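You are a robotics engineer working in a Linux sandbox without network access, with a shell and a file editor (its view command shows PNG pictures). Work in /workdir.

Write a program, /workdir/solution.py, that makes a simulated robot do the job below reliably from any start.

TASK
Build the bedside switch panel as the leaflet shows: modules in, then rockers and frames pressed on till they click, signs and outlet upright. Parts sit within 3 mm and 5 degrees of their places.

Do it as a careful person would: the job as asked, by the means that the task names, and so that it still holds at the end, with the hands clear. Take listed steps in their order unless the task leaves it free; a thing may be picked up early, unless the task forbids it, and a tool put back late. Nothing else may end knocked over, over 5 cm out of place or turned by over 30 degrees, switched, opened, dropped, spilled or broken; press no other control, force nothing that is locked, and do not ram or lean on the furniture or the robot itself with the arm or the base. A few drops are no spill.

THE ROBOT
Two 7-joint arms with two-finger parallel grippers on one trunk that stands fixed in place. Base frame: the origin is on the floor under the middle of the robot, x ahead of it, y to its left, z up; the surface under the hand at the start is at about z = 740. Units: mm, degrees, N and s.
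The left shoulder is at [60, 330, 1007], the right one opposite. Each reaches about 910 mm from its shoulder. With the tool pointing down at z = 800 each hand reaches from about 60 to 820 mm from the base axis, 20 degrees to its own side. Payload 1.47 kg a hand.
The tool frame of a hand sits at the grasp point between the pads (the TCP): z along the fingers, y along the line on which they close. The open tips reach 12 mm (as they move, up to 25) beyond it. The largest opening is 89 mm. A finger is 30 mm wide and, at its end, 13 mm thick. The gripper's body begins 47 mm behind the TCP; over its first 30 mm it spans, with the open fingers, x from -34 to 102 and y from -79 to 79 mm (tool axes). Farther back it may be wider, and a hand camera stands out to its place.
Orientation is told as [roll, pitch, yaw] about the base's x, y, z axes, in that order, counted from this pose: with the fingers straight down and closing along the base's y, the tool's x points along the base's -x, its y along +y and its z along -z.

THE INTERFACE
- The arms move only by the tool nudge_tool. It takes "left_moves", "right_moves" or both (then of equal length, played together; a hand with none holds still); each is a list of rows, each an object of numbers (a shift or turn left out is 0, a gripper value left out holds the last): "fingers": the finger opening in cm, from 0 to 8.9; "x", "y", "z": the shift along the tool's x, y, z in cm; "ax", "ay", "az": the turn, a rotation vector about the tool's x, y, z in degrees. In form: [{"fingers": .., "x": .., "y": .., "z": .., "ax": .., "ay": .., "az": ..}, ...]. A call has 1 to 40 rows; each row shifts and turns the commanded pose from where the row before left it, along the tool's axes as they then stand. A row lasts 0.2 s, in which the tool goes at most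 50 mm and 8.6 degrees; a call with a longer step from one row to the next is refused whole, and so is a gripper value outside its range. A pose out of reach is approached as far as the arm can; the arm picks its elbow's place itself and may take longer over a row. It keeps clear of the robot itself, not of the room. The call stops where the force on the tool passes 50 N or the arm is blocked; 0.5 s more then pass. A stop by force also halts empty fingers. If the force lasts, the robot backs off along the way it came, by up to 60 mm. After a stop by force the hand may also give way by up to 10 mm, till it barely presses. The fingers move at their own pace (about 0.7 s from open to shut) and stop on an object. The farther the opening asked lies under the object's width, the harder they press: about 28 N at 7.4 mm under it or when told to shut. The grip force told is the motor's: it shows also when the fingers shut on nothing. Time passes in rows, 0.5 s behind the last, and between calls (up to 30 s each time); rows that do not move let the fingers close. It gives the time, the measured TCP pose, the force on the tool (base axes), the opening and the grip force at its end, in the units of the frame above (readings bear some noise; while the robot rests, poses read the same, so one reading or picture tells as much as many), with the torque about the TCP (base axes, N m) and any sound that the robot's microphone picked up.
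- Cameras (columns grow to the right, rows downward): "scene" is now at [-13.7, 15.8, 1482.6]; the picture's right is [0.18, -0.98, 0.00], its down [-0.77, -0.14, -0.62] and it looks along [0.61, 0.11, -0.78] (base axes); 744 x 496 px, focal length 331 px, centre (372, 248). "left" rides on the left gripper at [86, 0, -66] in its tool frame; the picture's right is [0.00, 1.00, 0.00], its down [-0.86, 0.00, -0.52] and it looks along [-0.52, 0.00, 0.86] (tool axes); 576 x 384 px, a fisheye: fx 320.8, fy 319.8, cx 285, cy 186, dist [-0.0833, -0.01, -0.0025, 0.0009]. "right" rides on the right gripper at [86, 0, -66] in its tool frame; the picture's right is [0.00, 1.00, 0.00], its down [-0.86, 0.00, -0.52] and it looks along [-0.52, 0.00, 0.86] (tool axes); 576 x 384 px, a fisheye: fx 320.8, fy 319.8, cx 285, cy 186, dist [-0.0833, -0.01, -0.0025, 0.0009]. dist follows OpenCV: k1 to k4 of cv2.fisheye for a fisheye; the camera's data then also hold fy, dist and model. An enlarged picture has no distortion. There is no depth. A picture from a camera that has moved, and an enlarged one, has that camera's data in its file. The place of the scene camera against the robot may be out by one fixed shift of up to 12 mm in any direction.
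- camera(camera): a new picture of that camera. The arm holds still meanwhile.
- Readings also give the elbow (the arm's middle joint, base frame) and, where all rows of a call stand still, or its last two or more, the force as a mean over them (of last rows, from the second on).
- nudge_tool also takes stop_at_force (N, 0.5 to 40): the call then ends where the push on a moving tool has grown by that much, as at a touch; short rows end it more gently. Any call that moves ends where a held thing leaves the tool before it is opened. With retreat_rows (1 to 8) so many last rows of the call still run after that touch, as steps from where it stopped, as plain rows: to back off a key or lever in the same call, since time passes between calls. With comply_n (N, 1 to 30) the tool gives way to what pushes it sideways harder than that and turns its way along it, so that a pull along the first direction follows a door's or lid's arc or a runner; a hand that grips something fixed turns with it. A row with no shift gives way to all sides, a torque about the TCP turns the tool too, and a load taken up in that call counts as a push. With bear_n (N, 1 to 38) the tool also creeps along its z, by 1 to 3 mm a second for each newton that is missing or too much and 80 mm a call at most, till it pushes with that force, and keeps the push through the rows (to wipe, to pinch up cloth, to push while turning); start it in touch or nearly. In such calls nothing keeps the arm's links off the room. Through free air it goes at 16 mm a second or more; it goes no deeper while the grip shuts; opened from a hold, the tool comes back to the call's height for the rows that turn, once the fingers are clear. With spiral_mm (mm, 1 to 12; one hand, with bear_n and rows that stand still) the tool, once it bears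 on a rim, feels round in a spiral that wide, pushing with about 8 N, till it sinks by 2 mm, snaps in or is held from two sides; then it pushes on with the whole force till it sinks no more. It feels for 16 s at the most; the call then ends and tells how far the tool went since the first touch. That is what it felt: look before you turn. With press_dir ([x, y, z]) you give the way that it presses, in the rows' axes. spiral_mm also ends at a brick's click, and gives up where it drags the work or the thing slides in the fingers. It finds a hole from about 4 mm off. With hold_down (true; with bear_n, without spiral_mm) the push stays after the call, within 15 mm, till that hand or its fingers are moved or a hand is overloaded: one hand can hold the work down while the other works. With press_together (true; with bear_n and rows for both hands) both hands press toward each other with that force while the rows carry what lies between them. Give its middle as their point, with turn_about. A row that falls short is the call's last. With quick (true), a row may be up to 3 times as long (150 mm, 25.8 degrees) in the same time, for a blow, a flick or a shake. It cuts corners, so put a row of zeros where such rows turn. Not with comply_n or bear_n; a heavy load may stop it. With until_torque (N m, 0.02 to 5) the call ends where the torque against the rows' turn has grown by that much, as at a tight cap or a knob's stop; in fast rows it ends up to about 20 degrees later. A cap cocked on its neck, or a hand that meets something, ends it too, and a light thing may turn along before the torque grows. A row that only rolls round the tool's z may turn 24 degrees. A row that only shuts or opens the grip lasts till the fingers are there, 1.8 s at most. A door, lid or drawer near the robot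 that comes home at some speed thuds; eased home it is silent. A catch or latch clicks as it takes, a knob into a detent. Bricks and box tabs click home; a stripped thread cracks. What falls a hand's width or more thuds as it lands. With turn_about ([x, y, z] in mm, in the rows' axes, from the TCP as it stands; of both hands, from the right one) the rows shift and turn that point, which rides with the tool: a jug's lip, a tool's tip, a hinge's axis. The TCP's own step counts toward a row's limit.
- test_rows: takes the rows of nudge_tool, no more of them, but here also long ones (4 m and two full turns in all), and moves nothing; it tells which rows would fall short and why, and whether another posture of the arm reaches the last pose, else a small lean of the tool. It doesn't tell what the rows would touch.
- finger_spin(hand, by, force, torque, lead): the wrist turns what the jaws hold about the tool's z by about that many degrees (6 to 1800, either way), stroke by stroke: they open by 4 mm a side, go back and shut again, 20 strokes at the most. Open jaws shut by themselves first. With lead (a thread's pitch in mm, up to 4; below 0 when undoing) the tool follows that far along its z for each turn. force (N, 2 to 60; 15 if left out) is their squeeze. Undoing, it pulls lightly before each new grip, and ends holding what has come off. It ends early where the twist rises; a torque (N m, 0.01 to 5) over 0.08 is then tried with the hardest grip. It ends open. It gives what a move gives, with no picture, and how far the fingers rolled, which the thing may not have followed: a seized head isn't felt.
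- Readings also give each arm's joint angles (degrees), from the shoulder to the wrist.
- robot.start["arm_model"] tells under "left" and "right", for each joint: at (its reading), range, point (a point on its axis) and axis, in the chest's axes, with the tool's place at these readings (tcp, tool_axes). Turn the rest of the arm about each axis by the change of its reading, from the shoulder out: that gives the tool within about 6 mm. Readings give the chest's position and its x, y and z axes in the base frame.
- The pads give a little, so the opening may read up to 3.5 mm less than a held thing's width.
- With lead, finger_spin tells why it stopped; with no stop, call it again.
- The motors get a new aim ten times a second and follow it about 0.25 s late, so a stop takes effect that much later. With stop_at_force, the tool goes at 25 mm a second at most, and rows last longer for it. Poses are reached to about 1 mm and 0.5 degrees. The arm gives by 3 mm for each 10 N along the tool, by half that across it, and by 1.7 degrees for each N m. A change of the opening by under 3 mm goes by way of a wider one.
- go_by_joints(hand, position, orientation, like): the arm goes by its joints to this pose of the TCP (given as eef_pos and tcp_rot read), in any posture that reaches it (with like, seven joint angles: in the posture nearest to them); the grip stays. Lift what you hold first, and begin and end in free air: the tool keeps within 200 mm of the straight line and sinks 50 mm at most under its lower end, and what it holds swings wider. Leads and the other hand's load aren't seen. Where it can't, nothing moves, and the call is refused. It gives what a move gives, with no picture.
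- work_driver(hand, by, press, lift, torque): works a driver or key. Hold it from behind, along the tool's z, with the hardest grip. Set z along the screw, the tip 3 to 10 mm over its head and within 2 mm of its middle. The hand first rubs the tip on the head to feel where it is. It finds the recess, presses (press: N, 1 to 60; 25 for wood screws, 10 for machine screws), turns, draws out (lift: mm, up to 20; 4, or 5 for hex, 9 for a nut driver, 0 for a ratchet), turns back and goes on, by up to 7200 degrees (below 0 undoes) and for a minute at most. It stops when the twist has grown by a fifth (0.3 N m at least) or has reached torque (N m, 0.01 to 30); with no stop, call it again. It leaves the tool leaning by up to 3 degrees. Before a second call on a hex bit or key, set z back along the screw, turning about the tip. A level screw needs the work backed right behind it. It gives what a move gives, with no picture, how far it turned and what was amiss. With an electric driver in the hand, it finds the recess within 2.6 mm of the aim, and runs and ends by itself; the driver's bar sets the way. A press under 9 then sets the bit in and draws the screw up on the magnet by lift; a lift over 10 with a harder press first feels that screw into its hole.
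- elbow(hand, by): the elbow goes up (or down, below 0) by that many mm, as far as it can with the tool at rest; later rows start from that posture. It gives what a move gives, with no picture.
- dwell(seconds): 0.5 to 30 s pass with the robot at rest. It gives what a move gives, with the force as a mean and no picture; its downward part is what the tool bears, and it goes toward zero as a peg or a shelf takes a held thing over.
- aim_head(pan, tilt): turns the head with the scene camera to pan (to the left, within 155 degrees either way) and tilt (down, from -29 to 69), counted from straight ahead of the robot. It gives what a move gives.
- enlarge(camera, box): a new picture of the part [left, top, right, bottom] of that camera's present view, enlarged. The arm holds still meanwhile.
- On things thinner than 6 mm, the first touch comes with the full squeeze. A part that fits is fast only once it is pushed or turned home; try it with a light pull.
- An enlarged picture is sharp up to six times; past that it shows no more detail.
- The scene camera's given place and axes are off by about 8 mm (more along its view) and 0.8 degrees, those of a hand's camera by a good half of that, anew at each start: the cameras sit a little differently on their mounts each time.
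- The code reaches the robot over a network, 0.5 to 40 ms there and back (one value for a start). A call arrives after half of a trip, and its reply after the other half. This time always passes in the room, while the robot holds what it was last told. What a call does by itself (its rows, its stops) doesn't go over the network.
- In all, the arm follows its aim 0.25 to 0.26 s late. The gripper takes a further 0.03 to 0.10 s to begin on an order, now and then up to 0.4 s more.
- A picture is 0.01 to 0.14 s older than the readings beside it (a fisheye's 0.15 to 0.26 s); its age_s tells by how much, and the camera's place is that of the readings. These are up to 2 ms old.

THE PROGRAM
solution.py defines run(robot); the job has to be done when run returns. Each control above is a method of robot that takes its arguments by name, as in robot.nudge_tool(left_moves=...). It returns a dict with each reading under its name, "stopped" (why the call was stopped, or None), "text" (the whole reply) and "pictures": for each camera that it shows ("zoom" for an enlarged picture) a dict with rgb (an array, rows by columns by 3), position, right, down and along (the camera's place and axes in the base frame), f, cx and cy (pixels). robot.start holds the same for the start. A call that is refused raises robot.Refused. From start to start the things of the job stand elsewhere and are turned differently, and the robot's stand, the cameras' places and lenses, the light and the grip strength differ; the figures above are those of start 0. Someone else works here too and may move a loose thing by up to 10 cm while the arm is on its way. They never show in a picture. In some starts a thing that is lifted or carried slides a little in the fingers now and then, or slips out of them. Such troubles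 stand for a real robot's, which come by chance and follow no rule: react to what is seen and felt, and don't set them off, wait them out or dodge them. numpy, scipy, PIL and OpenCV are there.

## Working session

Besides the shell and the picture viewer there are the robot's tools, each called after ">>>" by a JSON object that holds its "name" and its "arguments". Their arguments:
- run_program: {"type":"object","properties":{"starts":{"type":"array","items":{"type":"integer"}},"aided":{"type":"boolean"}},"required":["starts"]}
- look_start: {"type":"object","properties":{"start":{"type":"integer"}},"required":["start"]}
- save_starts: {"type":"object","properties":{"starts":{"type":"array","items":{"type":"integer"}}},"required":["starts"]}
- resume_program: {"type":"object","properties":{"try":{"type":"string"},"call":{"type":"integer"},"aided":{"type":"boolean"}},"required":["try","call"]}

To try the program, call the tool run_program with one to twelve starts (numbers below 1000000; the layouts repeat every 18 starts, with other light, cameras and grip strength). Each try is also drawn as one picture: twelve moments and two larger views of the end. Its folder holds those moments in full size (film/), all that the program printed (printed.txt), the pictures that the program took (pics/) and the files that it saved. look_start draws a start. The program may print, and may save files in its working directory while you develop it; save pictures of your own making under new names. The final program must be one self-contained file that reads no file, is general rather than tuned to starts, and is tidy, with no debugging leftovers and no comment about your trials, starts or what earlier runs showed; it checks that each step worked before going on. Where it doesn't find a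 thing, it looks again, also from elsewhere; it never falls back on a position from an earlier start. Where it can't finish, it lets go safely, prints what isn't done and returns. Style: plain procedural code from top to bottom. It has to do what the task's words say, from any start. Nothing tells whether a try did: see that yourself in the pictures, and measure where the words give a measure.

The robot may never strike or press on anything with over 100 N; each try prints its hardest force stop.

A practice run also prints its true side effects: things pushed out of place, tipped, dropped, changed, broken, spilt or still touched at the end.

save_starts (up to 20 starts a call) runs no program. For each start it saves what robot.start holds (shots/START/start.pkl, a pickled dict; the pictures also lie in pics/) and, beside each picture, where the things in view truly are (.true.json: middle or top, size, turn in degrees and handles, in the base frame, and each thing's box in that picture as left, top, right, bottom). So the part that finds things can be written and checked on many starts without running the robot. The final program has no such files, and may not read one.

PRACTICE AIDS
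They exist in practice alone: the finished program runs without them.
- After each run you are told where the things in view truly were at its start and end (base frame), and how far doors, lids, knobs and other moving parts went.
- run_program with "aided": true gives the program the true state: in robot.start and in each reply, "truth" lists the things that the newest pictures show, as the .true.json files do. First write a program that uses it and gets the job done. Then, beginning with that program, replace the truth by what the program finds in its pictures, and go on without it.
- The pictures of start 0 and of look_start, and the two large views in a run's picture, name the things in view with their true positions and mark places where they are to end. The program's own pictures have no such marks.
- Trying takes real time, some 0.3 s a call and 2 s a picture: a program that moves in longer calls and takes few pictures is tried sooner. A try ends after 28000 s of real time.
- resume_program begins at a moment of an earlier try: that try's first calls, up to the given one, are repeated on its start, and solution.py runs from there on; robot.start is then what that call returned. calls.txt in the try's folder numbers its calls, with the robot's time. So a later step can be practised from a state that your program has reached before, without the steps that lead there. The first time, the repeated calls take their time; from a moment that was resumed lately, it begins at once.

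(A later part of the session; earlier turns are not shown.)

```bash
cd /workdir; cat src/01*.py src/02*.py src/03*.py
```

```text
"""Builds the bedside switch panel: modules in, then rockers, then frames pressed on.

The head camera finds the panel and the parts. The hand cameras, calibrated on the panel, measure
each part before it is gripped, in the fingers over its place, and again once it is in. A part
that leans, lies, is hemmed in or is out of one hand's reach is first put down on a free spot.

Units are mm, degrees, N and s; a pose is a 4 x 4 matrix. The axes of the panel and of each part
are: x to the right, y toward the upper edge, z out of the face.
"""
import itertools
import math
from types import SimpleNamespace as Record

import cv2
import numpy as np
from numpy.lib.stride_tricks import sliding_window_view
from scipy.optimize import least_squares
from scipy.spatial import ConvexHull
from scipy.spatial.transform import Rotation


# ---------------------------------------------------------------- geometry

X, Y, Z = np.eye(3)
CORNERS = np.array(list(itertools.product((0, 1), repeat=3)))


def changed(record, **fields):
    return Record(**{**vars(record), **fields})


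def among(record, records):
    return any(one is record for one in records)


def turn(vector):
    return cv2.Rodrigues(np.radians(np.asarray(vector, float)))[0]


def turn_vector(axes):
    return Rotation.from_matrix(axes[:3, :3]).as_rotvec(degrees=True)


def pose(place=(0, 0, 0), axes=np.eye(3)):
    result = np.eye(4)
    result[:3, :3], result[:3, 3] = axes[:3, :3], place
    return result


def inverse(at):
    return pose(-at[:3, :3].T @ at[:3, 3], at[:3, :3].T)


def moved(at, points):
    return points @ at[:3, :3].T + at[:3, 3]


def shifted(at, by):
    return pose(at[:3, 3] + by, at)


def length(vectors):
    return np.linalg.norm(vectors, axis=-1)


def wrapped(angle):
    return (angle + 180) % 360 - 180


def bearing(vector):
    return math.degrees(math.atan2(vector[1], vector[0]))


def angle_between(first, second):
    return math.degrees(math.atan2(length(np.cross(first, second)), np.dot(first, second)))


def alike(first, second, distance, angle):
    return length((first - second)[:3, 3]) < distance and length(turn_vector(inverse(first) @ second)) < angle


def turn_between(first, second):
    """The shortest turn, as a vector, that takes one direction to another."""
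    axis = np.cross(first, second) + 1e-9 * np.cross(first, (1, 2, 3))
    return axis / length(axis) * angle_between(first, second)


def distinct(poses, count, distance, angle):
    """The first so many poses that are not like an earlier one."""
    chosen = []
    for at in poses:
        if len(chosen) < count and not any(alike(at, other, distance, angle) for other in chosen):
            chosen.append(at)
    return chosen


def block(width, depth, low, high, x=0.0, y=0.0):
    """A box along the axes, as its lowest and highest corner."""
    return np.array([[x - width / 2, y - depth / 2, low], [x + width / 2, y + depth / 2, high]])


def corners(blocks):
    return np.reshape(blocks, (-1, 2, 3))[:, CORNERS, [0, 1, 2]].reshape(-1, 3)


def edges(*blocks):
    """The edges of boxes or flat rectangles, each as its two ends."""
    pairs = [(a, b) for a in range(8) for b in range(a) if a ^ b in (1, 2, 4)]
    found = np.unique(np.concatenate([corners(one)[pairs] for one in blocks]), axis=0)
    return found[length(found[:, 0] - found[:, 1]) > 0]


def hidden(points, eyes, blocks):
    """For each eye, which of the points lie behind one of the blocks."""
    points = np.ascontiguousarray(points.T[:, None], np.float32)
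    paces = 1 / (np.ascontiguousarray(np.reshape(eyes, (-1, 3)).T[..., None], np.float32) - points + 1e-6)
    result = np.zeros(paces.shape[1:], bool)
    for low, high in np.asarray(blocks, np.float32)[..., None, None]:
        first, second = (low + 0.02 - points) * paces, (high - 0.02 - points) * paces
        enter, leave = np.minimum(first, second).max(0), np.maximum(first, second).min(0)
        result |= (enter < leave) & (leave > 0) & (enter < 1)
    return result if np.ndim(eyes) > 1 else result[0]


# ---------------------------------------------------------------- the things and the leaflet's plan

TABLE_TOP, MAT_TOP, PANEL_TOP = 740.0, 750.0, 778.0
BAYS = (-133.5, -44.5, 44.5, 133.5)


def shape(painted, lines, spacing=4.0):
    """A thing to look for: sample points along its lines and on the faces of its painted blocks."""
    points, ways, shares = [], [], []
    for start, end in lines:
        size = length(end - start)
        count = max(1, round(size / spacing))
        points += [start + (end - start) * (k + 0.5) / count for k in range(count)]
        ways += [(end - start) / size] * count
        shares += [size / count] * count
    spots, facings, paints = [], [], []
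    for paint, (low, high) in painted:
        for axis, side in itertools.product(range(3), (0, 1)) if paint else ():
            size = np.where(np.arange(3) == axis, 1, high - low)
            counts = np.ceil(size / (1.6 * spacing)).astype(int)
            if size.min() >= 1:
                grid = low + (np.indices(counts).reshape(3, -1).T + 0.5) / counts * size
                grid[:, axis] = (low, high)[side][axis]
                spots += list(grid)
                facings += [np.eye(3)[axis] * size.prod() / len(grid)] * len(grid)
                paints += [PAINTS.index(paint)] * len(grid)
    blocks = np.array([one for _, one in painted]).reshape(-1, 2, 3)
    return Record(blocks=blocks, corners=corners(blocks), points=np.array(points), ways=np.array(ways),
                  shares=np.array(shares), spots=np.reshape(spots, (-1, 3)),
                  facings=np.reshape(facings, (-1, 3)), paints=np.array(paints, int))


def part_shape(family, painted, lines, hull, grip, bars=()):
    """A part also has a hull; handles, which are blocks of it with an axis along which fingers can close on them;
    and rests, which are the directions in it that point up as it lies on level ground."""
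    result = shape(painted, lines)
    result.family, result.hull, result.handles = family, np.array(hull), [(grip, 1), (grip, 0), *bars]
    result.middle = np.array([0, 0, result.hull[:, 1, 2].max() / 2])
    result.rests = -np.unique(ConvexHull(corners(hull)).equations[:, :3].round(2), axis=0)
    return result


def switch_module(width):
    body, flange, toggle = block(width - 2.6, 41.4, 0, 22.1), block(width, 48.5, 22.1, 29.7), block(8, 13.6, 29.7, 34)
    return part_shape("module", [("grey", body), ("grey", flange), ("cream", toggle)],
                      edges(body, flange, toggle), [body, flange, toggle], flange)


def outlet_module():
    body, face = block(56.7, 41.4, 0, 22.3), block(59.9, 50, 22.3, 36)
    slots = [block(2.5, 8.5, 36, 36, 0, -2)] + [block(4.5, 7, 36, 36, x, 13) for x in (-7.5, 7.5)]
    slants = [[[side * 6 + gap, -10, 36], [side * 10 + gap, -17.5, 36]] for side in (-1, 1) for gap in (-1.3, 1.3)]
    holes = [("dark", one + [[0, 0, 0], [0, 0, 0.1]]) for one in slots]
    return part_shape("outlet", [("grey", body), ("white", face)] + holes,
                      np.concatenate([edges(body, face, *slots), slants]), [body, face], face)


def rocker(width, colour):
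    plate, sign, dash = block(width, 50, 0, 8), block(width, 38, 7.8, 8, 0, 6), block(width / 2, 3, 7.8, 8, 0, -19.1)
    border = [[[-width / 2, -13, 8], [width / 2, -13, 8]]]
    prints = edges(block(width / 2, 3, 8, 8, 0, -19.1), block(9, 15, 0, 0))
    return part_shape("rocker", [("white", block(width, 50, 0, 7.9)), (colour, sign), ("dark", dash)],
                      np.concatenate([edges(plate), border, prints]), [plate], plate)


def cover_frame():
    bars = [block(85.8, 17.15, 0, 12, 0, y) for y in (-34.325, 34.325)]
    bars += [block(12.2, 51.5, 0, 12, x) for x in (-36.8, 36.8)]
    outside = block(85.8, 85.8, 0, 12)
    return part_shape("frame", [("white", bar) for bar in bars], edges(outside, block(61.4, 51.5, 0, 12)),
                      bars, outside, zip(bars, (1, 1, 0, 0)))


PAINTS = ("grey", "cream", "white", "dark", "red", "green", "blue", "orange", "yellow", "purple")
SHAPES = {
    "wide module": switch_module(29.05), "narrow module": switch_module(19.05), "outlet": outlet_module(),
    "red rocker": rocker(29.5, "red"), "green rocker": rocker(29.5, "green"), "blue rocker": rocker(29.5, "blue"),
    "orange rocker": rocker(29.5, "orange"), "yellow rocker": rocker(19.5, "yellow"),
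    "purple rocker": rocker(19.5, "purple"), "frame": cover_frame()}

PANEL_BODY = block(398.7, 119.2, -28, 0)
PANEL_WALLS = np.array([block(398.7, 119.2, -28, -22)] + [block(398.7, 37, -28, 0, 0, y) for y in (-41.1, 41.1)]
                       + [block(29, 119.2, -28, 0, x) for x in (-184, -89, 0, 89, 184)])
RAILS = [block(72, 15.3, 0, 0, x, y) for x in BAYS for y in (-30.25, 30.25)]
LABEL = block(90, 11, 0, 0, 0, -51.8)
PANEL = shape([(None, PANEL_BODY)], edges(*RAILS, LABEL, block(398.7, 119.2, 0, 0)))
MAT_BODY = block(778, 315.6, -10, 0)
TABLE_AREA = block(1000, 540, -10, -10, -60, 68)
MAT = shape([], edges(block(778, 315.6, 0, 0), block(768, 305.6, 0, 0)), 10)
LEAFLET_BODY, LEAFLET_LEAN = block(423, 302, -6, 0, 0, 151), 60
LEAFLET = shape([], edges(block(423, 302, 0, 0, 0, 151)), 8)
LEAFLET_FOOT = shape([], np.array([[[-211.5, 0, 0], [211.5, 0, 0]]]
                                  + [[[x, 0, 0], [x, 120, 0]] for x in (-211.5, 211.5)]))


def seat_for(kind, x, offset=0.0):
    """A part's place in the panel, the height from which it is guided, and how far off its middle it is
    gripped, so that the fingers pass the neighbour that is already in."""
    family = SHAPES[kind].family
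    depth, rim = {"module": (-22, 0), "outlet": (-22, 0), "rocker": (8, 12), "frame": (0, 16)}[family]
    return Record(kind=kind, at=pose((x, 0, depth)), guided=rim - depth, offset=offset,
                  clicks=family in ("rocker", "frame"))


WIDE_PLACES = [(bay + x, offset) for bay in BAYS[:2] for x, offset in ((-15.2, 0), (15.2, 4.5))]
NARROW_PLACES = [(BAYS[2], 0), (BAYS[2] - 20.3, -9), (BAYS[2] + 20.3, 9)]
LEAFLET_STEPS = [
    [seat_for("wide module", *place) for place in WIDE_PLACES],
    [seat_for("outlet", BAYS[3])] + [seat_for("narrow module", *place) for place in NARROW_PLACES],
    [seat_for(colour + " rocker", *place) for colour, place in zip(("red", "green", "blue", "orange"), WIDE_PLACES)],
    [seat_for(colour + " rocker", *place) for colour, place in zip(("yellow", "yellow", "purple"), NARROW_PLACES)],
    [seat_for("frame", bay) for bay in BAYS]]


# ---------------------------------------------------------------- pictures

DOWNWARD = np.diag([1.0, -1.0, -1.0])


def logarithm(rgb):
    return np.log(rgb.astype(np.float32) + 20)


def view_of(picture):
    """A picture with its pinhole camera. It is kept as logarithms, so that shade only adds a constant.

    Screens are blocks that hide part of it; backdrops are known things on which something may lie."""
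    u, _, v = np.linalg.svd(np.array([picture["right"], picture["down"], picture["along"]]).T)
    return Record(image=logarithm(picture["rgb"]), eye=pose(picture["position"], u @ v), f=picture["f"],
                  centre=np.array([picture["cx"], picture["cy"]]) - 0.5, screens=[], backdrops=[], white=np.zeros(3))


def project(view, points):
    local = (points - view.eye[:3, 3]) @ view.eye[:3, :3]
    return local[..., :2] / np.maximum(local[..., 2:], 1e-3) * view.f + view.centre


def rays(view, pixels):
    local = np.concatenate([(pixels - view.centre) / view.f, np.ones_like(pixels[..., :1])], -1)
    return local @ view.eye[:3, :3].T


def on_level(view, pixels, level):
    ways = rays(view, np.asarray(pixels, float))
    return view.eye[:3, 3] + ways * (level - view.eye[2, 3]) / ways[..., 2:]


def lens(view):
    return np.array([[view.f, 0, view.centre[0]], [0, view.f, view.centre[1]], [0, 0, 1]])


def redrawn(view, axes, f, centre, size):
    """The view as another camera at the same place would see it; not a number where it shows nothing."""
    result = changed(view, eye=pose(view.eye[:3, 3], axes), f=f, centre=np.asarray(centre, float))
    warp = lens(result) @ axes.T @ view.eye[:3, :3] @ np.linalg.inv(lens(view))
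    result.image = cv2.warpPerspective(view.image, warp, tuple(int(n) for n in size), borderValue=(np.nan,) * 3)
    return result


def from_above(view, middle, reach, scale=1.5):
    """The view redrawn so that the level plane through the middle shows true to a scale, in pixels a millimetre."""
    offset = (middle - view.eye[:3, 3]) @ DOWNWARD
    half = np.ceil(np.broadcast_to(reach, 2) * scale)
    fineness = view.f / length(offset) / scale
    if fineness > 1.5:
        view = changed(view, image=cv2.GaussianBlur(view.image, (0, 0), 0.35 * fineness))
    return changed(redrawn(view, DOWNWARD, scale * offset[2], half - scale * offset[:2], 2 * half + 1), scale=scale)


def stitched(whole, tiles):
    """One sharp view from enlarged tiles, each brought to the exposure of the whole picture."""
    f = tiles[0].f
    centres = np.array([tile.centre * f / tile.f for tile in tiles])
    centre = centres.max(0)
    size = centre - centres.min(0) + tiles[0].image.shape[1::-1]
    result = redrawn(whole, whole.eye[:3, :3], f, centre, size)
    for tile in tiles:
        image = redrawn(tile, whole.eye[:3, :3], f, centre, size).image
        own, wanted = (np.exp(one[::4, ::4, 1]) - 20 for one in (image, result.image))
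        lit = (own > 40) & (own < 245) & (wanted > 0)
        gain = float(np.median(wanted[lit] / own[lit])) if lit.any() else 1.0
        np.copyto(result.image, logarithm((np.exp(image) - 20) * gain), where=np.isfinite(image))
    return result


def sample(image, pixels):
    pixels = pixels.astype(np.float32)
    return cv2.remap(image, pixels[..., 0], pixels[..., 1], cv2.INTER_LINEAR, borderValue=(np.nan,) * 3)


def in_sight(view, thing, at, points):
    """Which of a thing's points neither the thing itself nor a screen or a backdrop hides."""
    eye = view.eye[:3, 3]
    clear = ~hidden(points, moved(inverse(at), eye), thing.blocks)
    for place, blocks in view.screens + [(place, one.blocks) for place, one in view.backdrops]:
        clear &= ~hidden(moved(inverse(place) @ at, points), moved(inverse(place), eye), blocks)
    return clear


def match_edges(view, thing, at, radius):
    """Pairs a thing's edge points with the picture's nearest edges, at most a radius (mm) away.

    Gives the points, the normals of the planes through the camera and those edges, and weights."""
    clear = in_sight(view, thing, at, thing.points)
    points, ways, shares = thing.points[clear], thing.ways[clear], thing.shares[clear]
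    if len(points) == 0:
        return points, points, shares
    pixels = project(view, moved(at, points))
    along = project(view, moved(at, points + ways)) - pixels
    scales = view.f / length(moved(at, points) - view.eye[:3, 3])
    along /= length(along)[:, None] + 1e-9
    across = along[:, ::-1] * [1, -1]
    spans = np.maximum(radius * scales, 2.0)
    steps = np.arange(-math.ceil(min(spans.max(), 40)) - 3, math.ceil(min(spans.max(), 40)) + 3.1, 0.5)
    lines = pixels[:, None] + steps[:, None] * across[:, None]
    strides = (along * np.maximum(0.4 * scales, 0.8)[:, None])[:, None]
    profiles = np.mean([sample(view.image, lines + k * strides) for k in (-2, -1, 0, 1, 2)], axis=0)
    slope = np.gradient(np.exp(-0.5 * (np.arange(-5, 6) / 1.6) ** 2) / 4)[None]
    strengths = np.nan_to_num(length(cv2.filter2D(profiles, -1, slope))) * 2
    peaks = (strengths > np.roll(strengths, 1, 1)) & (strengths >= np.roll(strengths, -1, 1))
    peaks &= (np.abs(steps) <= spans[:, None]) & (strengths > 0.012)
    merits = peaks * np.sqrt(np.minimum(strengths, 0.25)) * np.exp(-(steps / spans[:, None]) ** 2)
    best, rows = merits.argmax(1), np.arange(len(points))
    before, peak, after = (strengths[rows, best + k] for k in (-1, 0, 1))
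    offsets = steps[best] + 0.25 * (before - after) / np.minimum(before - 2 * peak + after, -1e-9)
    found = merits[rows, best] > 0
    spots = (pixels + offsets[:, None] * across)[found]
    normals = np.cross(rays(view, spots), rays(view, spots + along[found]))
    return points[found], normals / length(normals)[:, None], (shares * np.minimum(peak / 0.06, 1))[found]


def fit(thing, guess, views, radii, spread, anchor=np.eye(4), level=None):
    """Moves a thing from a guessed pose till its edges lie on those of the views.

    The spread tells how far it may shift and turn along the axes of the anchor, a pose in the thing's
    frame. A level (height, spread) tells where its lowest corner rests."""
    base, state = guess @ anchor, np.zeros(6)
    spread = np.asarray(spread, float)
    at = guess
    for radius in radii:
        matches = [(view.eye[:3, 3], view.f, *match_edges(view, thing, at, radius)) for view in views]
        for _ in range(3):
            pivot = moved(at, anchor[:3, 3])
            rows, misses = [np.diag(1 / spread)], [state / spread]
            for eye, f, points, normals, weights in matches:
                places = moved(at, points)
                miss = ((places - eye) * normals).sum(1)
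                noise = np.maximum(radius / 3, 0.6 * length(places - eye) / f)
                weights = np.sqrt(weights / 8 / (1 + (miss / noise) ** 2) ** 2) / noise
                rows.append(levers(base, places - pivot, normals) * weights[:, None])
                misses.append(miss * weights)
            if level:
                places = moved(at, thing.corners)
                lowest = places[places[:, 2] < places[:, 2].min() + 1.5].mean(0)
                rows.append(levers(base, (lowest - pivot)[None], Z[None]) / level[1])
                misses.append([(places[:, 2].min() - level[0]) / level[1]])
            state -= np.linalg.lstsq(np.concatenate(rows), np.concatenate(misses), rcond=None)[0]
            at = base @ pose(state[:3], turn(state[3:])) @ inverse(anchor)
    return at


def levers(axes, arms, normals):
    """How fast points leave their planes as a thing shifts along the axes and turns about them."""
    return np.hstack([normals @ axes[:3, :3], np.radians(np.cross(arms, normals) @ axes[:3, :3])])


def agreement(view, thing, at, within):
    """The share of a thing's edges in sight that the picture shows at their place."""
    points, normals, weights = match_edges(view, thing, at, 1.5 * within)
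    close = np.abs(((moved(at, points) - view.eye[:3, 3]) * normals).sum(1)) < within
    shown = np.isfinite(sample(view.image, project(view, moved(at, thing.points))[None])[0, :, 0])
    return weights[close].sum() / max(thing.shares[shown & in_sight(view, thing, at, thing.points)].sum(), 40)
```

```bash
cd /workdir; cat src/04*.py src/05*.py
```

```text
# ---------------------------------------------------------------- finding things in pictures

EDGE_WAYS = 8
COLOURS = {"red": (5, 1.0), "orange": (36, 1.2), "yellow": (54, 1.4), "green": (132, 0.68), "blue": (208, 0.95),
           "purple": (276, 0.6)}


def ramp(values, zero, one):
    return np.clip((values - zero) / (one - zero), 0, 1)


def paint_maps(view, close=False):
    """For each paint, how much each pixel looks like it, from 0 to 1.

    From close by the edges tell enough, and the paints are judged mildly, for the hand's shade and for glare."""
    image = np.nan_to_num(view.image - view.white.astype(np.float32))
    red, green, blue = np.moveaxis(cv2.GaussianBlur(image, (0, 0), 0.8), 2, 0)
    warmth, tint = red - blue, green - (red + blue) / 2
    hue, depth = np.degrees(np.arctan2(1.732 * (green - blue), 2 * red - green - blue)), np.hypot(0.866 * warmth, tint)
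    above_ground = green - cv2.blur(green, (31, 31))
    plain = ramp(np.abs(tint), 0.11, 0.05)
    maps = {"grey": plain * ramp(warmth, -0.14, -0.07) * ramp(warmth, 0.12, 0.05),
            "white": plain * ramp(np.abs(warmth), 0.17, 0.08) * ramp(above_ground, -0.5, 0),
            "cream": ramp(above_ground, 0.05, 0.2) * ramp(depth, 0.35, 0.2), "dark": ramp(above_ground, -0.1, -0.4)}
    if close:
        pale = ramp(np.abs(tint), 0.16, 0.08) * ramp(warmth, -0.35, -0.2) * ramp(warmth, 0.5, 0.3)
        maps["grey"] = maps["white"] = pale
    glare = 0.8 * ramp(np.nan_to_num(view.image).min(2), 5.35, 5.5)
    for paint, (own_hue, own_depth) in COLOURS.items():
        tolerance = ((24, 9) if close else (14, 7)) if own_hue < 60 else (35, 20)
        enough = ramp(depth, 0.08, 0.25) if close else ramp(depth / own_depth, 0.35, 0.6)
        maps[paint] = np.maximum(enough * ramp(np.abs(wrapped(hue - own_hue)), *tolerance), glare * close)
    return maps


def crests_of(view):
    """For each pixel, how plainly an edge runs through it, and which way, from 0 to EDGE_WAYS."""
    image = cv2.GaussianBlur(view.image, (0, 0), 0.6)
    dx, dy = (np.nan_to_num(cv2.Sobel(image, -1, k, 1 - k)) / 8 for k in (1, 0))
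    crests = cv2.Canny(*(np.int16(d * 4000) for d in (dx, dy)), 20, 40, L2gradient=True) > 0
    xx, yy, xy = (dx * dx).sum(2), (dy * dy).sum(2), (dx * dy).sum(2)
    return crests * ramp(np.sqrt(xx + yy), 0.008, 0.05), (np.arctan2(2 * xy, xx - yy) / np.pi + 1) * EDGE_WAYS / 2


def evidence(view, close=False):
    """Layers, sharp and soft, that tell for each pixel how much it speaks for an edge of each way and for each paint.

    The edges of a backdrop, and lines longer than any part, count for little."""
    known = cv2.erode(np.isfinite(view.image[..., 0]).astype(np.uint8), np.ones((7, 7)))
    for place, blocks in view.screens:
        known[silhouette(view, place, np.asarray(blocks) + [[-0.7], [0.7]])] = 0
    strength, way = crests_of(view)
    rulings = cv2.HoughLinesP(cv2.dilate(np.uint8(strength > 0.8), np.ones((3, 3))), 1, np.pi / 720, 120,
                              minLineLength=105 * view.scale, maxLineGap=2) if close else None
    explained = [] if rulings is None else list(rulings.reshape(-1, 2, 2))
    behind, plainness = np.zeros((0, 3)), np.zeros(0)
    for place, thing in view.backdrops:
        shown = in_sight(view, thing, place, thing.points)
        behind = moved(place, thing.points[shown])
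        plainness = np.nan_to_num(sample(cv2.dilate(strength, np.ones((3, 3))), project(view, behind)[None])[0])
        ends = project(view, behind[:, None] + (thing.ways[shown] @ place[:3, :3].T)[:, None] * [[-2], [2]])
        explained += list(np.round(ends.clip(-1e4, 1e4)).astype(np.int32))
    explained = cv2.polylines(np.zeros_like(known), explained, False, 1, 3)
    strength = np.where(explained, np.minimum(strength, 0.35), strength)
    clutter = np.minimum(cv2.GaussianBlur(strength, (0, 0), 1.0) * 2.5, 1)
    maps = paint_maps(view, close)
    sharp = np.empty((EDGE_WAYS + len(PAINTS), *known.shape), np.float32)
    for k, paint in enumerate(PAINTS, EDGE_WAYS):
        sharp[k] = (2 * maps.pop(paint) - 1 - clutter * (paint in ("grey", "white"))) * known
    soft = sharp[:, ::2, ::2].copy()
    for k in range(EDGE_WAYS):
        line = strength * ramp(np.abs((way - k + EDGE_WAYS / 2) % EDGE_WAYS - EDGE_WAYS / 2), 1.4, 0.7)
        sharp[k], wide = ((np.minimum(cv2.GaussianBlur(line, (0, 0), blur) * 2.6 * blur, 1) - 0.4) * known
                          for blur in (1.1, 2.2))
        soft[k] = wide[::2, ::2]
    return Record(view=view, sharp=sharp, soft=soft, known=known, behind=behind, plainness=plainness)


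def silhouette(view, at, blocks):
    mask = np.zeros(view.image.shape[:2], np.uint8)
    for one in blocks:
        outline = np.clip(project(view, moved(at, corners(one))), -1e4, 1e4)
        cv2.fillConvexPoly(mask, cv2.convexHull(np.round(outline * 8).astype(np.int32)), 1, shift=3)
    return mask > 0


def probes(view, thing, poses):
    """For each pose: the pixel, the evidence layer and the weight of each of a thing's sample points."""
    axes, places = poses[:, :3, :3], poses[:, None, :3, 3]
    eyes = (view.eye[:3, 3] - places) @ axes
    points = np.concatenate([thing.points, thing.spots])
    pixels = project(view, points @ axes.transpose(0, 2, 1) + places)
    along = project(view, (thing.points + thing.ways) @ axes.transpose(0, 2, 1) + places)
    along -= pixels[:, :len(thing.points)]
    ways = np.round(np.arctan2(along[..., 1], along[..., 0]) / np.pi * EDGE_WAYS).astype(int) % EDGE_WAYS
    layers = np.hstack([ways, np.tile(thing.paints + EDGE_WAYS, (len(poses), 1))])
    sights = eyes / length(eyes)[..., None]
    weights = np.hstack([thing.shares * np.sqrt(1 - (sights[:, 0] @ thing.ways.T) ** 2),
                         0.06 * np.abs(sights[:, 0] @ thing.facings.T)])
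    return pixels, layers, weights * ~hidden(points, eyes[:, 0], thing.blocks)


def worth(maps, thing, at):
    """How much the picture speaks for a thing at a pose, and which share that is of the most it could.

    Edges of the backdrop that show where the thing would cover them speak against it."""
    (pixels,), (layers,), (weights,) = probes(maps.view, thing, at[None])
    columns, rows = np.clip(np.round(pixels).astype(int), 0, np.array(maps.known.shape[::-1]) - 1).T
    most, back = weights * np.where(layers < EDGE_WAYS, 0.6, 1), inverse(at)
    shown = maps.known[rows, columns]
    if maps.view.backdrops:
        shown = shown * in_sight(maps.view, thing, at, np.concatenate([thing.points, thing.spots]))
    covered = hidden(moved(back, maps.behind), moved(back, maps.view.eye[:3, 3]), thing.hull + [[1.5], [-1.5]])
    total = (weights * shown) @ maps.sharp[layers, rows, columns] - max(4 * (maps.plainness - 0.35) @ covered, 0)
    return total, total / max(most @ shown, 0.4 * most.sum())


def support(maps, thing, poses):
    """Roughly how much the picture speaks for a thing at each of many poses."""
    pixels, layers, weights = probes(maps.view, thing, poses)
    columns, rows = np.clip(np.round(pixels / 2).astype(int), 0, np.array(maps.soft.shape[:0:-1]) - 1).T
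    return (weights * maps.soft[layers, rows.T, columns.T]).sum(1)


def sweep(maps, thing, poses, reach):
    """Slides each pose about within reach and gives them at their best places, the best first."""
    pace = 2 / maps.view.scale
    steps = round(reach / pace)
    windows = sliding_window_view(maps.soft, (2 * steps + 1,) * 2, (1, 2))
    results = []
    for at, pixels, layers, weights in zip(poses, *probes(maps.view, thing, np.array(poses))):
        columns, rows = np.round(pixels / 2).astype(int).T - steps
        use = (weights > 0) & (rows >= 0) & (columns >= 0) & (rows < windows.shape[1]) & (columns < windows.shape[2])
        totals = np.tensordot(weights[use].astype(np.float32), windows[layers[use], rows[use], columns[use]], 1)
        row, column = np.unravel_index(totals.argmax(), totals.shape)
        results.append((totals.max(), shifted(at, np.array([column - steps, steps - row, 0]) * pace)))
    return sorted(results, key=lambda result: -result[0])


def levelled(at, height):
    return pose((at[0, 3], at[1, 3], height), turn(Z * bearing(at[:3, 0])))


def rough_panel(view):
    """Where the panel is in a view: a red plate but for its bays and its label."""
    scale = 0.25
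    above = from_above(view, np.array([520, 60, PANEL_TOP]), (520, 720), 4 * scale)
    redness = ramp(np.nan_to_num(above.image[..., 0] - above.image[..., 1]), 0.25, 0.5)
    redness = cv2.resize(redness, None, fx=0.25, fy=0.25, interpolation=cv2.INTER_AREA)
    layers = [(PANEL_BODY, 1), (LABEL, -3)] + [(block(60, 76, 0, 0, x), -1.2) for x in BAYS]
    best = []
    for yaw in range(0, 360, 4):
        pattern = np.zeros((111, 111), np.float32)
        for one, value in layers:
            outline = (corners(one) @ turn(Z * yaw).T @ DOWNWARD)[:, :2] * scale + 55
            cv2.fillConvexPoly(pattern, cv2.convexHull(np.round(outline * 8).astype(np.int32)), value, shift=3)
        _, score, _, spot = cv2.minMaxLoc(cv2.matchTemplate(redness, pattern, cv2.TM_CCORR))
        best.append((score, yaw, spot))
    score, yaw, spot = max(best)
    return pose(on_level(above, (np.array(spot) + 55.375) * 4, PANEL_TOP), turn(Z * yaw)), score


def find_leaflet(view, mat):
    """The pose of the leaflet, which leans back behind the mat."""
    guess = mat @ pose((0, 240, -8))
    maps = evidence(from_above(view, guess[:3, 3], (330, 400), 0.8))
    poses = [guess @ pose(axes=turn(Z * yaw) @ turn(X * LEAFLET_LEAN)) for yaw in range(-20, 21)]
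    standing, found = pose(axes=turn(X * -LEAFLET_LEAN)), []
    for _, at in sweep(maps, LEAFLET_FOOT, poses, 100)[:5]:
        for _ in range(2):
            at = fit(LEAFLET, at, [view], (12, 8, 5, 3, 2), (12, 12, 1, 0.5, 0.2, 2), standing)
        found.append((agreement(view, LEAFLET, at, 2.5), at))
    return max(found, key=lambda one: one[0])[1]


def inside(at, body, points, margin=0.0):
    """Which points lie over a level block that is grown by a margin."""
    local = moved(inverse(at), points)[..., :2]
    return ((local > body[0, :2] - margin) & (local < body[1, :2] + margin)).all(-1)


def ground(job, points, margin=0.0):
    return np.select([inside(job.panel, PANEL_BODY, points, margin), inside(job.mat, MAT_BODY, points, margin)],
                     [PANEL_TOP, MAT_TOP], TABLE_TOP)


def lowest(thing, at):
    return moved(at, thing.corners)[:, 2].min()


def lean(thing, at):
    """How far a thing is from resting on level ground by itself."""
    return min(angle_between(at[2, :3], up) for up in thing.rests)


def usual_tips(thing, fallen):
    """The ways in which a part mostly rests: upright, leaning, on a side and, after a fall, on an end or its face."""
    leans = [Y * angle for angle in (-38, -19, 19, 38)] + [X * angle for angle in (-17, 17)]
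    if thing.family == "frame":
        return [Z * 0, X * 10, X * -10, Y * 10, Y * -10]
    if thing.family == "rocker":
        return [Z * 0, Y * 180, Y * 90, Y * -90] + leans + [X * 90, X * -90, X * 45, X * -45] * fallen
    others = [Y * 87, Y * -87, X * 80, X * -80, Y * 165, Y * -165, Y * 50, Y * -50, X * 45, X * -45]
    if thing.family == "outlet":
        return [Z * 0] + leans[1:3] + leans[4:] + others * fallen
    return [Z * 0, Y * 87, Y * 72] + leans[1:3] + leans[4:] + others[2::2] * fallen


def all_tips(thing, count=100):
    """Tips at even steps that bring every side of a part up; a module's ends look alike, and a frame stays flat."""
    heights = np.linspace(1, -1, count)
    around = np.arange(count) * math.pi * (3 - math.sqrt(5))
    ups = np.c_[np.c_[np.cos(around), np.sin(around)] * np.sqrt(1 - heights ** 2)[:, None], heights]
    ups = np.concatenate([ups[ups[:, 1] >= 0] if thing.family == "module" else ups, thing.rests])
    return [turn_between(up, Z) for up in ups if thing.family != "frame" or up[2] > 0.6]


def attitudes(thing, tips):
    """Each tip, turned in steps about the vertical till the part looks the same again."""
    def yaws(tip):
        if thing.family == "frame":
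            return range(0, 180, 6)
        return range(0, 180 if thing.family == "module" and length(tip) < 20 else 360, 10)

    return [turn(Z * yaw) @ turn(tip) for tip in tips for yaw in yaws(tip)]


def likely_poses(maps, thing, spot, reach, fallen, count):
    """The best few poses of a part within reach of a spot. One that fell is tried in every attitude where it may be."""
    def swept(middle, tips, reach):
        return sweep(maps, thing, [pose(middle - axes @ thing.middle, axes) for axes in attitudes(thing, tips)], reach)

    ranked = swept(spot, usual_tips(thing, fallen), reach)
    result = distinct([at for _, at in ranked[:60]], count, 30, 18)
    if fallen:
        for place in distinct([pose(moved(at, thing.middle)) for _, at in ranked], 1 + reach // 30, 25, 360):
            result += distinct([at for _, at in swept(place[:3, 3], all_tips(thing), 16)[:60]], count, 10, 14)
    return result


def lowered(eye, thing, at, level):
    """A pose slid along the line of sight till the thing's lowest corner is at a level."""
    sight = moved(at, thing.middle) - eye[:3, 3]
    return shifted(at, sight * (level - lowest(thing, at)) / sight[2])


def built(job):
    return [(job.panel, PANEL_WALLS)] + seated(job)


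def perches(job, view, thing, at):
    """The levels at which a part that is seen in a pose may rest: on the ground about it, or on the backdrop."""
    levels = list(np.unique(ground(job, moved(at, thing.middle) + 35 * (2 * CORNERS - 1))))
    if view.backdrops:
        heights = PANEL_TOP + np.arange(30.5, -22, -2)
        poses = np.array([lowered(view.eye, thing, at, height) for height in heights])
        meets = gaps(poses, thing.hull, built(job)) < -2
        levels += [heights[meets.argmax()] + 3] if meets.any() else []
    return levels


def strangeness(job, view, thing, at, level):
    """A toll on poses in which a part would float, lean on nothing or reach into what it rests on."""
    points = moved(at, np.concatenate([thing.points, thing.corners]))
    middle = moved(at, thing.middle)
    sunk = (np.minimum(ground(job, points, -3), MAT_TOP) - points[:, 2]).max()
    gap = gaps(at[None], thing.hull, built(job))[0]
    floats = ground(job, middle, 4) < level and (gap > 3 or not view.backdrops)
    free = np.ptp(ground(job, points, 6)) == 0 and level == MAT_TOP
    leaning = ramp(lean(thing, at), 4, 8) * (0.25 if free else 0.04)
    return 0.04 * max(sunk - 2.5, 0) + 0.15 * max(-gap - 3, 0) + 0.3 * floats + leaning


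def bedded(view, thing, at, level, flat):
    """A close fit, made good by what is known: the part rests on the ground, perhaps flat."""
    start, tip = (levelled(at, at[2, 3]), 0.1) if flat else (at, 10)
    return fit(thing, lowered(view.eye, thing, start, level), [view], (3, 2, 1.2, 0.8), (8, 8, 8, tip, tip, 10),
               pose(thing.middle, start[:3, :3].T), (level, 0.3))


def judged(job, views, sights, kind, at, level):
    """A fit with its marks: the evidence for it, the share that this is of the most, and how well its edges agree."""
    thing = SHAPES[kind]
    total, quality = np.mean([worth(maps, thing, at) for maps in sights], 0)
    toll = strangeness(job, views[0], thing, at, level)
    return Record(kind=kind, at=at, level=level, eye=views[0].eye, worth=total - abs(total) * min(toll, 0.8),
                  quality=quality * ramp(toll, 1.3, 0.3),
                  agreement=np.mean([agreement(view, thing, at, 0.8) for view in views]))


def ranked(fits, count):
    """The best few fits that are not like a better one."""
    fits = sorted(fits, key=lambda found: -found.worth)
    poses = distinct([found.at for found in fits], count, 12, 15)
    return [found for found in fits if among(found.at, poses)]


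def locate(job, kinds, view, spot, reach, guesses=(), fallen=False):
    """The few fits of parts of these kinds that best explain the view about a spot; the best first."""
    def fitted(kind, start, level):
        thing = SHAPES[kind]
        tip = 10 if close or np.abs(start[2, :3]).max() < 0.996 or level == TABLE_TOP else 2
        at = fit(thing, lowered(view.eye, thing, start, level), [view], radii, (8, 8, 8, tip, tip, 10),
                 pose(thing.middle, start[:3, :3].T), (level, depth))
        return judged(job, [view], [maps], kind, at, level)

    close = length(spot - view.eye[:3, 3]) < 270
    maps = evidence(from_above(view, spot, reach + 95), close)
    radii, depth = ((4, 3, 2, 1.2, 0.8), 4.0 if view.backdrops else 2.0) if close else ((3, 2, 1.5), 0.3)
    fits = [fitted(kind, start, level) for kind in kinds
            for start in [*guesses, *likely_poses(maps, SHAPES[kind], spot, reach, fallen, 5 + 2 * close)]
            for level in perches(job, view, SHAPES[kind], start)]
    best = max(fits, key=lambda found: found.worth)
    if close and best.agreement < 0.9:
        fits += [fitted(best.kind, pose(middle_of(best), turn(way * 9)) @ pose(-middle_of(best)) @ best.at, best.level)
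                 for way in (Z * 0, X, -X, Y, -Y, X + Y, X - Y, Y - X, -X - Y)]
        best = max(fits, key=lambda found: found.worth)
    thing, tilt = SHAPES[best.kind], angle_between(best.at[:3, 2], Z)
    level = min((TABLE_TOP, MAT_TOP, PANEL_TOP), key=lambda one: abs(one - lowest(thing, best.at)))
    if close and best.agreement > 0.6 and abs(lowest(thing, best.at) - level) < 4:
        for flat in (True, False) if tilt < 16 else (False,):
            other = judged(job, [view], [maps], best.kind, bedded(view, thing, best.at, level, flat), level)
            if other.agreement > best.agreement - 0.08 and (other.worth > 0.93 * best.worth or tilt < 6 or not flat):
                best.at = other.at
                break
    return ranked(fits, 5)


def blobs(mask, core, ring=None):
    """How well a round patch about each pixel is filled, less how well a ring around it is (radii in mm)."""
    distance = np.hypot(*np.mgrid[-60:61:2, -60:61:2])
    kernel = np.zeros_like(distance)
    for radii, sign in ((core, 1), (ring, -1)):
        if radii:
            patch = (distance >= radii[0]) & (distance <= radii[1])
            kernel += sign * patch / patch.sum()
    return cv2.filter2D(mask, -1, kernel)


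def strike_off(kinds, kind):
    """Takes a kind off a list, or else another of its family, since the part may have been mistaken."""
    like = [one for one in kinds if SHAPES[one].family == SHAPES[kind].family]
    if like:
        kinds.remove(kind if kind in like else like[0])


def survey(job, view, missing, fallen=False):
    """Looks for parts of the missing kinds on the table; the view's screens cover all that is known.

    Gives the parts that it found, and those that it is in doubt about."""
    middle = job.mat[:3, 3] + Z * 10
    above = from_above(view, middle, (330, 590), 1.0)
    maps = paint_maps(above)
    bright = ramp(np.nan_to_num(above.image[..., 1] - view.white[1], nan=-1), 0.06, 0.17)
    maps["white"] *= bright
    maps["grey"] *= (1 - bright) * ramp(np.nan_to_num(above.image[..., 1] - view.white[1], nan=-2), -1, -0.6)
    crests = cv2.Canny(np.uint8(np.nan_to_num(above.image - 3).clip(0, 2.55) * 100), 20, 50)
    busy = ramp(cv2.blur(crests / np.float32(255), (45, 45)), 0.03, 0.06)
    small = redrawn(above, DOWNWARD, above.f / 2, (above.centre - 0.5) / 2, np.array(bright.shape[::-1]) // 2)
    maps = {paint: cv2.resize(one * busy, small.image.shape[1::-1], interpolation=cv2.INTER_AREA)
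            for paint, one in maps.items()}
    rounds = [(["frame"], "white", (33, 43), (0, 22)), (["outlet"], "white", (0, 24), (48, 56))]
    rounds += [([paint + " rocker"], paint, (0, 10), (32, 40)) for paint in COLOURS]
    rounds += [(["wide module", "narrow module"], "grey", (0, 14), (40, 48))]
    rounds += [([paint + " rocker" for paint in COLOURS], "white", (0, 9), (32, 40))]
    missing, found, doubts = list(missing), [], []
    free = silhouette(small, job.mat, [TABLE_AREA + Z * 10]) & ~silhouette(small, job.leaflet, [LEAFLET_BODY])
    for kinds, paint, core, ring in rounds:
        tried = np.zeros(free.shape, np.uint8)
        failures = 0
        while failures < 5 and set(kinds) & set(missing):
            for place, blocks in view.screens:
                free &= ~silhouette(small, place, blocks)
            promise = blobs(maps[paint] * free, core, ring) * free * (tried == 0)
            _, top, _, pixel = cv2.minMaxLoc(promise)
            if top < 0.08:
                break
            spot = on_level(small, pixel, middle[2])
            wanted = [kind for kind in kinds if kind in missing or "module" in kind]
            part = locate(job, wanted, view, spot, 20, (), fallen)[0]
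            cv2.circle(tried, pixel, 12, 1, -1)
            TRACE.append((kinds, spot, top, part))  # DEBUG
            phantom = any(kind == part.kind and alike(at, part.at, 20, 360) for kind, at in job.phantoms)
            enough = 0.27 if part.agreement > 0.78 else 0.34 if face_up(part) else 0.42
            if phantom or part.quality < enough:
                doubts += [] if phantom else [part]
                failures += 1
                continue
            strike_off(missing, part.kind)
            found.append(part)
            view.screens.append((part.at, SHAPES[part.kind].hull))
    return found, doubts


TRACE = []  # DEBUG


# ---------------------------------------------------------------- the arms

SHOULDERS = {"left": np.array([60.0, 330, 1007]), "right": np.array([60.0, -330, 1007])}
SIDES = {"left": 1, "right": -1}
TOOL_DOWN = np.diag([-1.0, 1.0, -1.0])
WIDEST = 89.0
SQUEEZE = 7.5


def fingertip(opening):
    """How far the fingers reach beyond the TCP."""
    return float(np.interp(opening, (0, 20, 35, 50, 62, 75, 89), (24.5, 25.5, 24.8, 23, 20.7, 17.3, 12.3)))


def finger_blocks(narrow, wide):
    """The room that the fingers take at all openings between two."""
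    end, middle, stroke = fingertip(narrow), (narrow + wide) / 4, (wide - narrow) / 2
    return np.array([one for side in (-1, 1) for one in (
        block(30, 13 + stroke, end - 42, end, 0, side * (middle + 6.5)),
        block(40, 26 + stroke, -60, end - 38, 0, side * (middle + 19)))])


def call(job, control, **arguments):
    """Uses a control, keeps its readings, and listens: a catch snaps as it takes and pops as it lets go."""
    reply = getattr(job.robot, control)(**arguments)
    job.readings.update(reply)
    heard = str(reply.get("heard"))
    job.snaps += heard.count("snap") + heard.count("click")
    job.pops += heard.count("pop")
    return reply


def tool(job, hand):
    """The measured pose of a tool, corrected by what is known of that arm's error."""
    axes = Rotation.from_euler("xyz", job.readings[hand + "_tcp_rot"], degrees=True).as_matrix()
    return job.bias[hand] @ pose(job.readings[hand + "_eef_pos"], axes @ TOOL_DOWN)


def opening_of(job, hand):
    return job.readings[hand + "_opening"]


def posture(hand, at):
    """A tool's tip away from straight down, and its roll: at 0 its camera is on the side away from the shoulder."""
    tip = turn_between(-Z, at[:3, 2])
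    return tip, wrapped(bearing(turn(-tip) @ at[:3, 0]) - bearing(at[:3, 3] - SHOULDERS[hand]))


def tool_pose(hand, place, roll, tip=(0, 0, 0)):
    return pose(place, turn(tip) @ turn(Z * (roll + bearing(place - SHOULDERS[hand]) + 180)) @ TOOL_DOWN)


def between(hand, start, end, count):
    """Poses at even steps along a straight line; the wrist turns the way that keeps it off its stops."""
    (first_tip, first_roll), (last_tip, last_roll) = posture(hand, start), posture(hand, end)
    return [tool_pose(hand, start[:3, 3] + share * (end - start)[:3, 3], first_roll + share * (last_roll - first_roll),
                      first_tip + share * (last_tip - first_tip)) for share in np.linspace(0, 1, count + 1)]


def path(hand, start, end, step):
    """The poses after the start along a straight line, at steps short enough for rows."""
    count = max(1, math.ceil(length((end - start)[:3, 3]) / step))
    while True:
        poses = between(hand, start, end, count)
        largest = max(length(turn_vector(inverse(one) @ other)) for one, other in zip(poses, poses[1:]))
        if largest <= 8.4:
            return poses[1:]
        count = math.ceil(count * largest / 8.3)


def rows_along(poses):
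    steps = [inverse(one) @ other for one, other in zip(poses, poses[1:])]
    return [dict(zip(("x", "y", "z", "ax", "ay", "az"), np.r_[step[:3, 3] / 10, turn_vector(step)].tolist()))
            for step in steps]


def glide(job, hand, *targets, step=45.0, opening=None, **options):
    """Takes a tool along straight lines through the targets. Gives the reply of the last call."""
    poses = [job.aim[hand]]
    for target in targets:
        poses += path(hand, poses[-1], target, step)
    rows = rows_along(poses)
    if opening is not None:
        rows[0]["fingers"] = min(opening, WIDEST) / 10
    for first in range(0, len(rows), 40):
        reply = call(job, "nudge_tool", **{hand + "_moves": rows[first:first + 40]}, **options)
        if reply["stopped"] or "out of reach" in reply["text"]:
            job.aim[hand] = tool(job, hand)
            return reply
    job.aim[hand] = targets[-1]
    return reply


def go_by_joints(job, hand, target, like=None):
    """Goes to a pose in the posture nearest to a given one, else with the elbow up. Gives the reply, or None."""
    own, side = inverse(job.bias[hand]) @ target, SIDES[hand]
    angles = Rotation.from_matrix(own[:3, :3] @ TOOL_DOWN).as_euler("xyz", degrees=True)
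    elbow_up = [-side * bearing(target[:3, 3] - SHOULDERS[hand]), 0, 0, 130, 0, 30, side * posture(hand, target)[1]]
    try:
        reply = call(job, "go_by_joints", hand=hand, position=own[:3, 3].tolist(), orientation=angles.tolist(),
                     like=like or elbow_up)
    except job.robot.Refused:
        return None
    job.aim[hand] = tool(job, hand) if reply["stopped"] else target
    return reply


def swing(job, hand, target):
    """Crosses free air by the joints, in stages short enough to keep near the straight line."""
    start = job.aim[hand]
    count = math.ceil(max(length((target - start)[:3, 3]) / 230, angle_between(start[:3, 2], target[:3, 2]) / 25, 1))
    for stop in between(hand, start, target, count)[1:]:
        if (go_by_joints(job, hand, stop) or glide(job, hand, stop))["stopped"]:
            return


def settle(job, hand, target, within):
    """The last few millimetres to a pose in free air; by its joints the arm gets there more exactly."""
    aim = target
    for _ in range(4):
        if not go_by_joints(job, hand, aim, job.readings[hand + "_joint angles"]):
            glide(job, hand, aim, step=5)
        miss = (tool(job, hand) - target)[:3, 3] * (X + Y)
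        if length(miss) < within:
            return
        aim = shifted(aim, -0.8 * np.clip(miss, -1.5, 1.5))


def set_fingers(job, hand, opening):
    call(job, "nudge_tool", **{hand + "_moves": [{"fingers": min(opening, WIDEST) / 10}]})


def bear(job, hand, force, rows=3, **options):
    """Pushes along the fingers with a force."""
    reply = call(job, "nudge_tool", **{hand + "_moves": [{}] * rows}, bear_n=force, **options)
    job.aim[hand] = tool(job, hand)
    return reply


def rest_pose(hand):
    return pose((200, 620 * SIDES[hand], 1060), turn(Z * -110 * SIDES[hand]) @ TOOL_DOWN)
```

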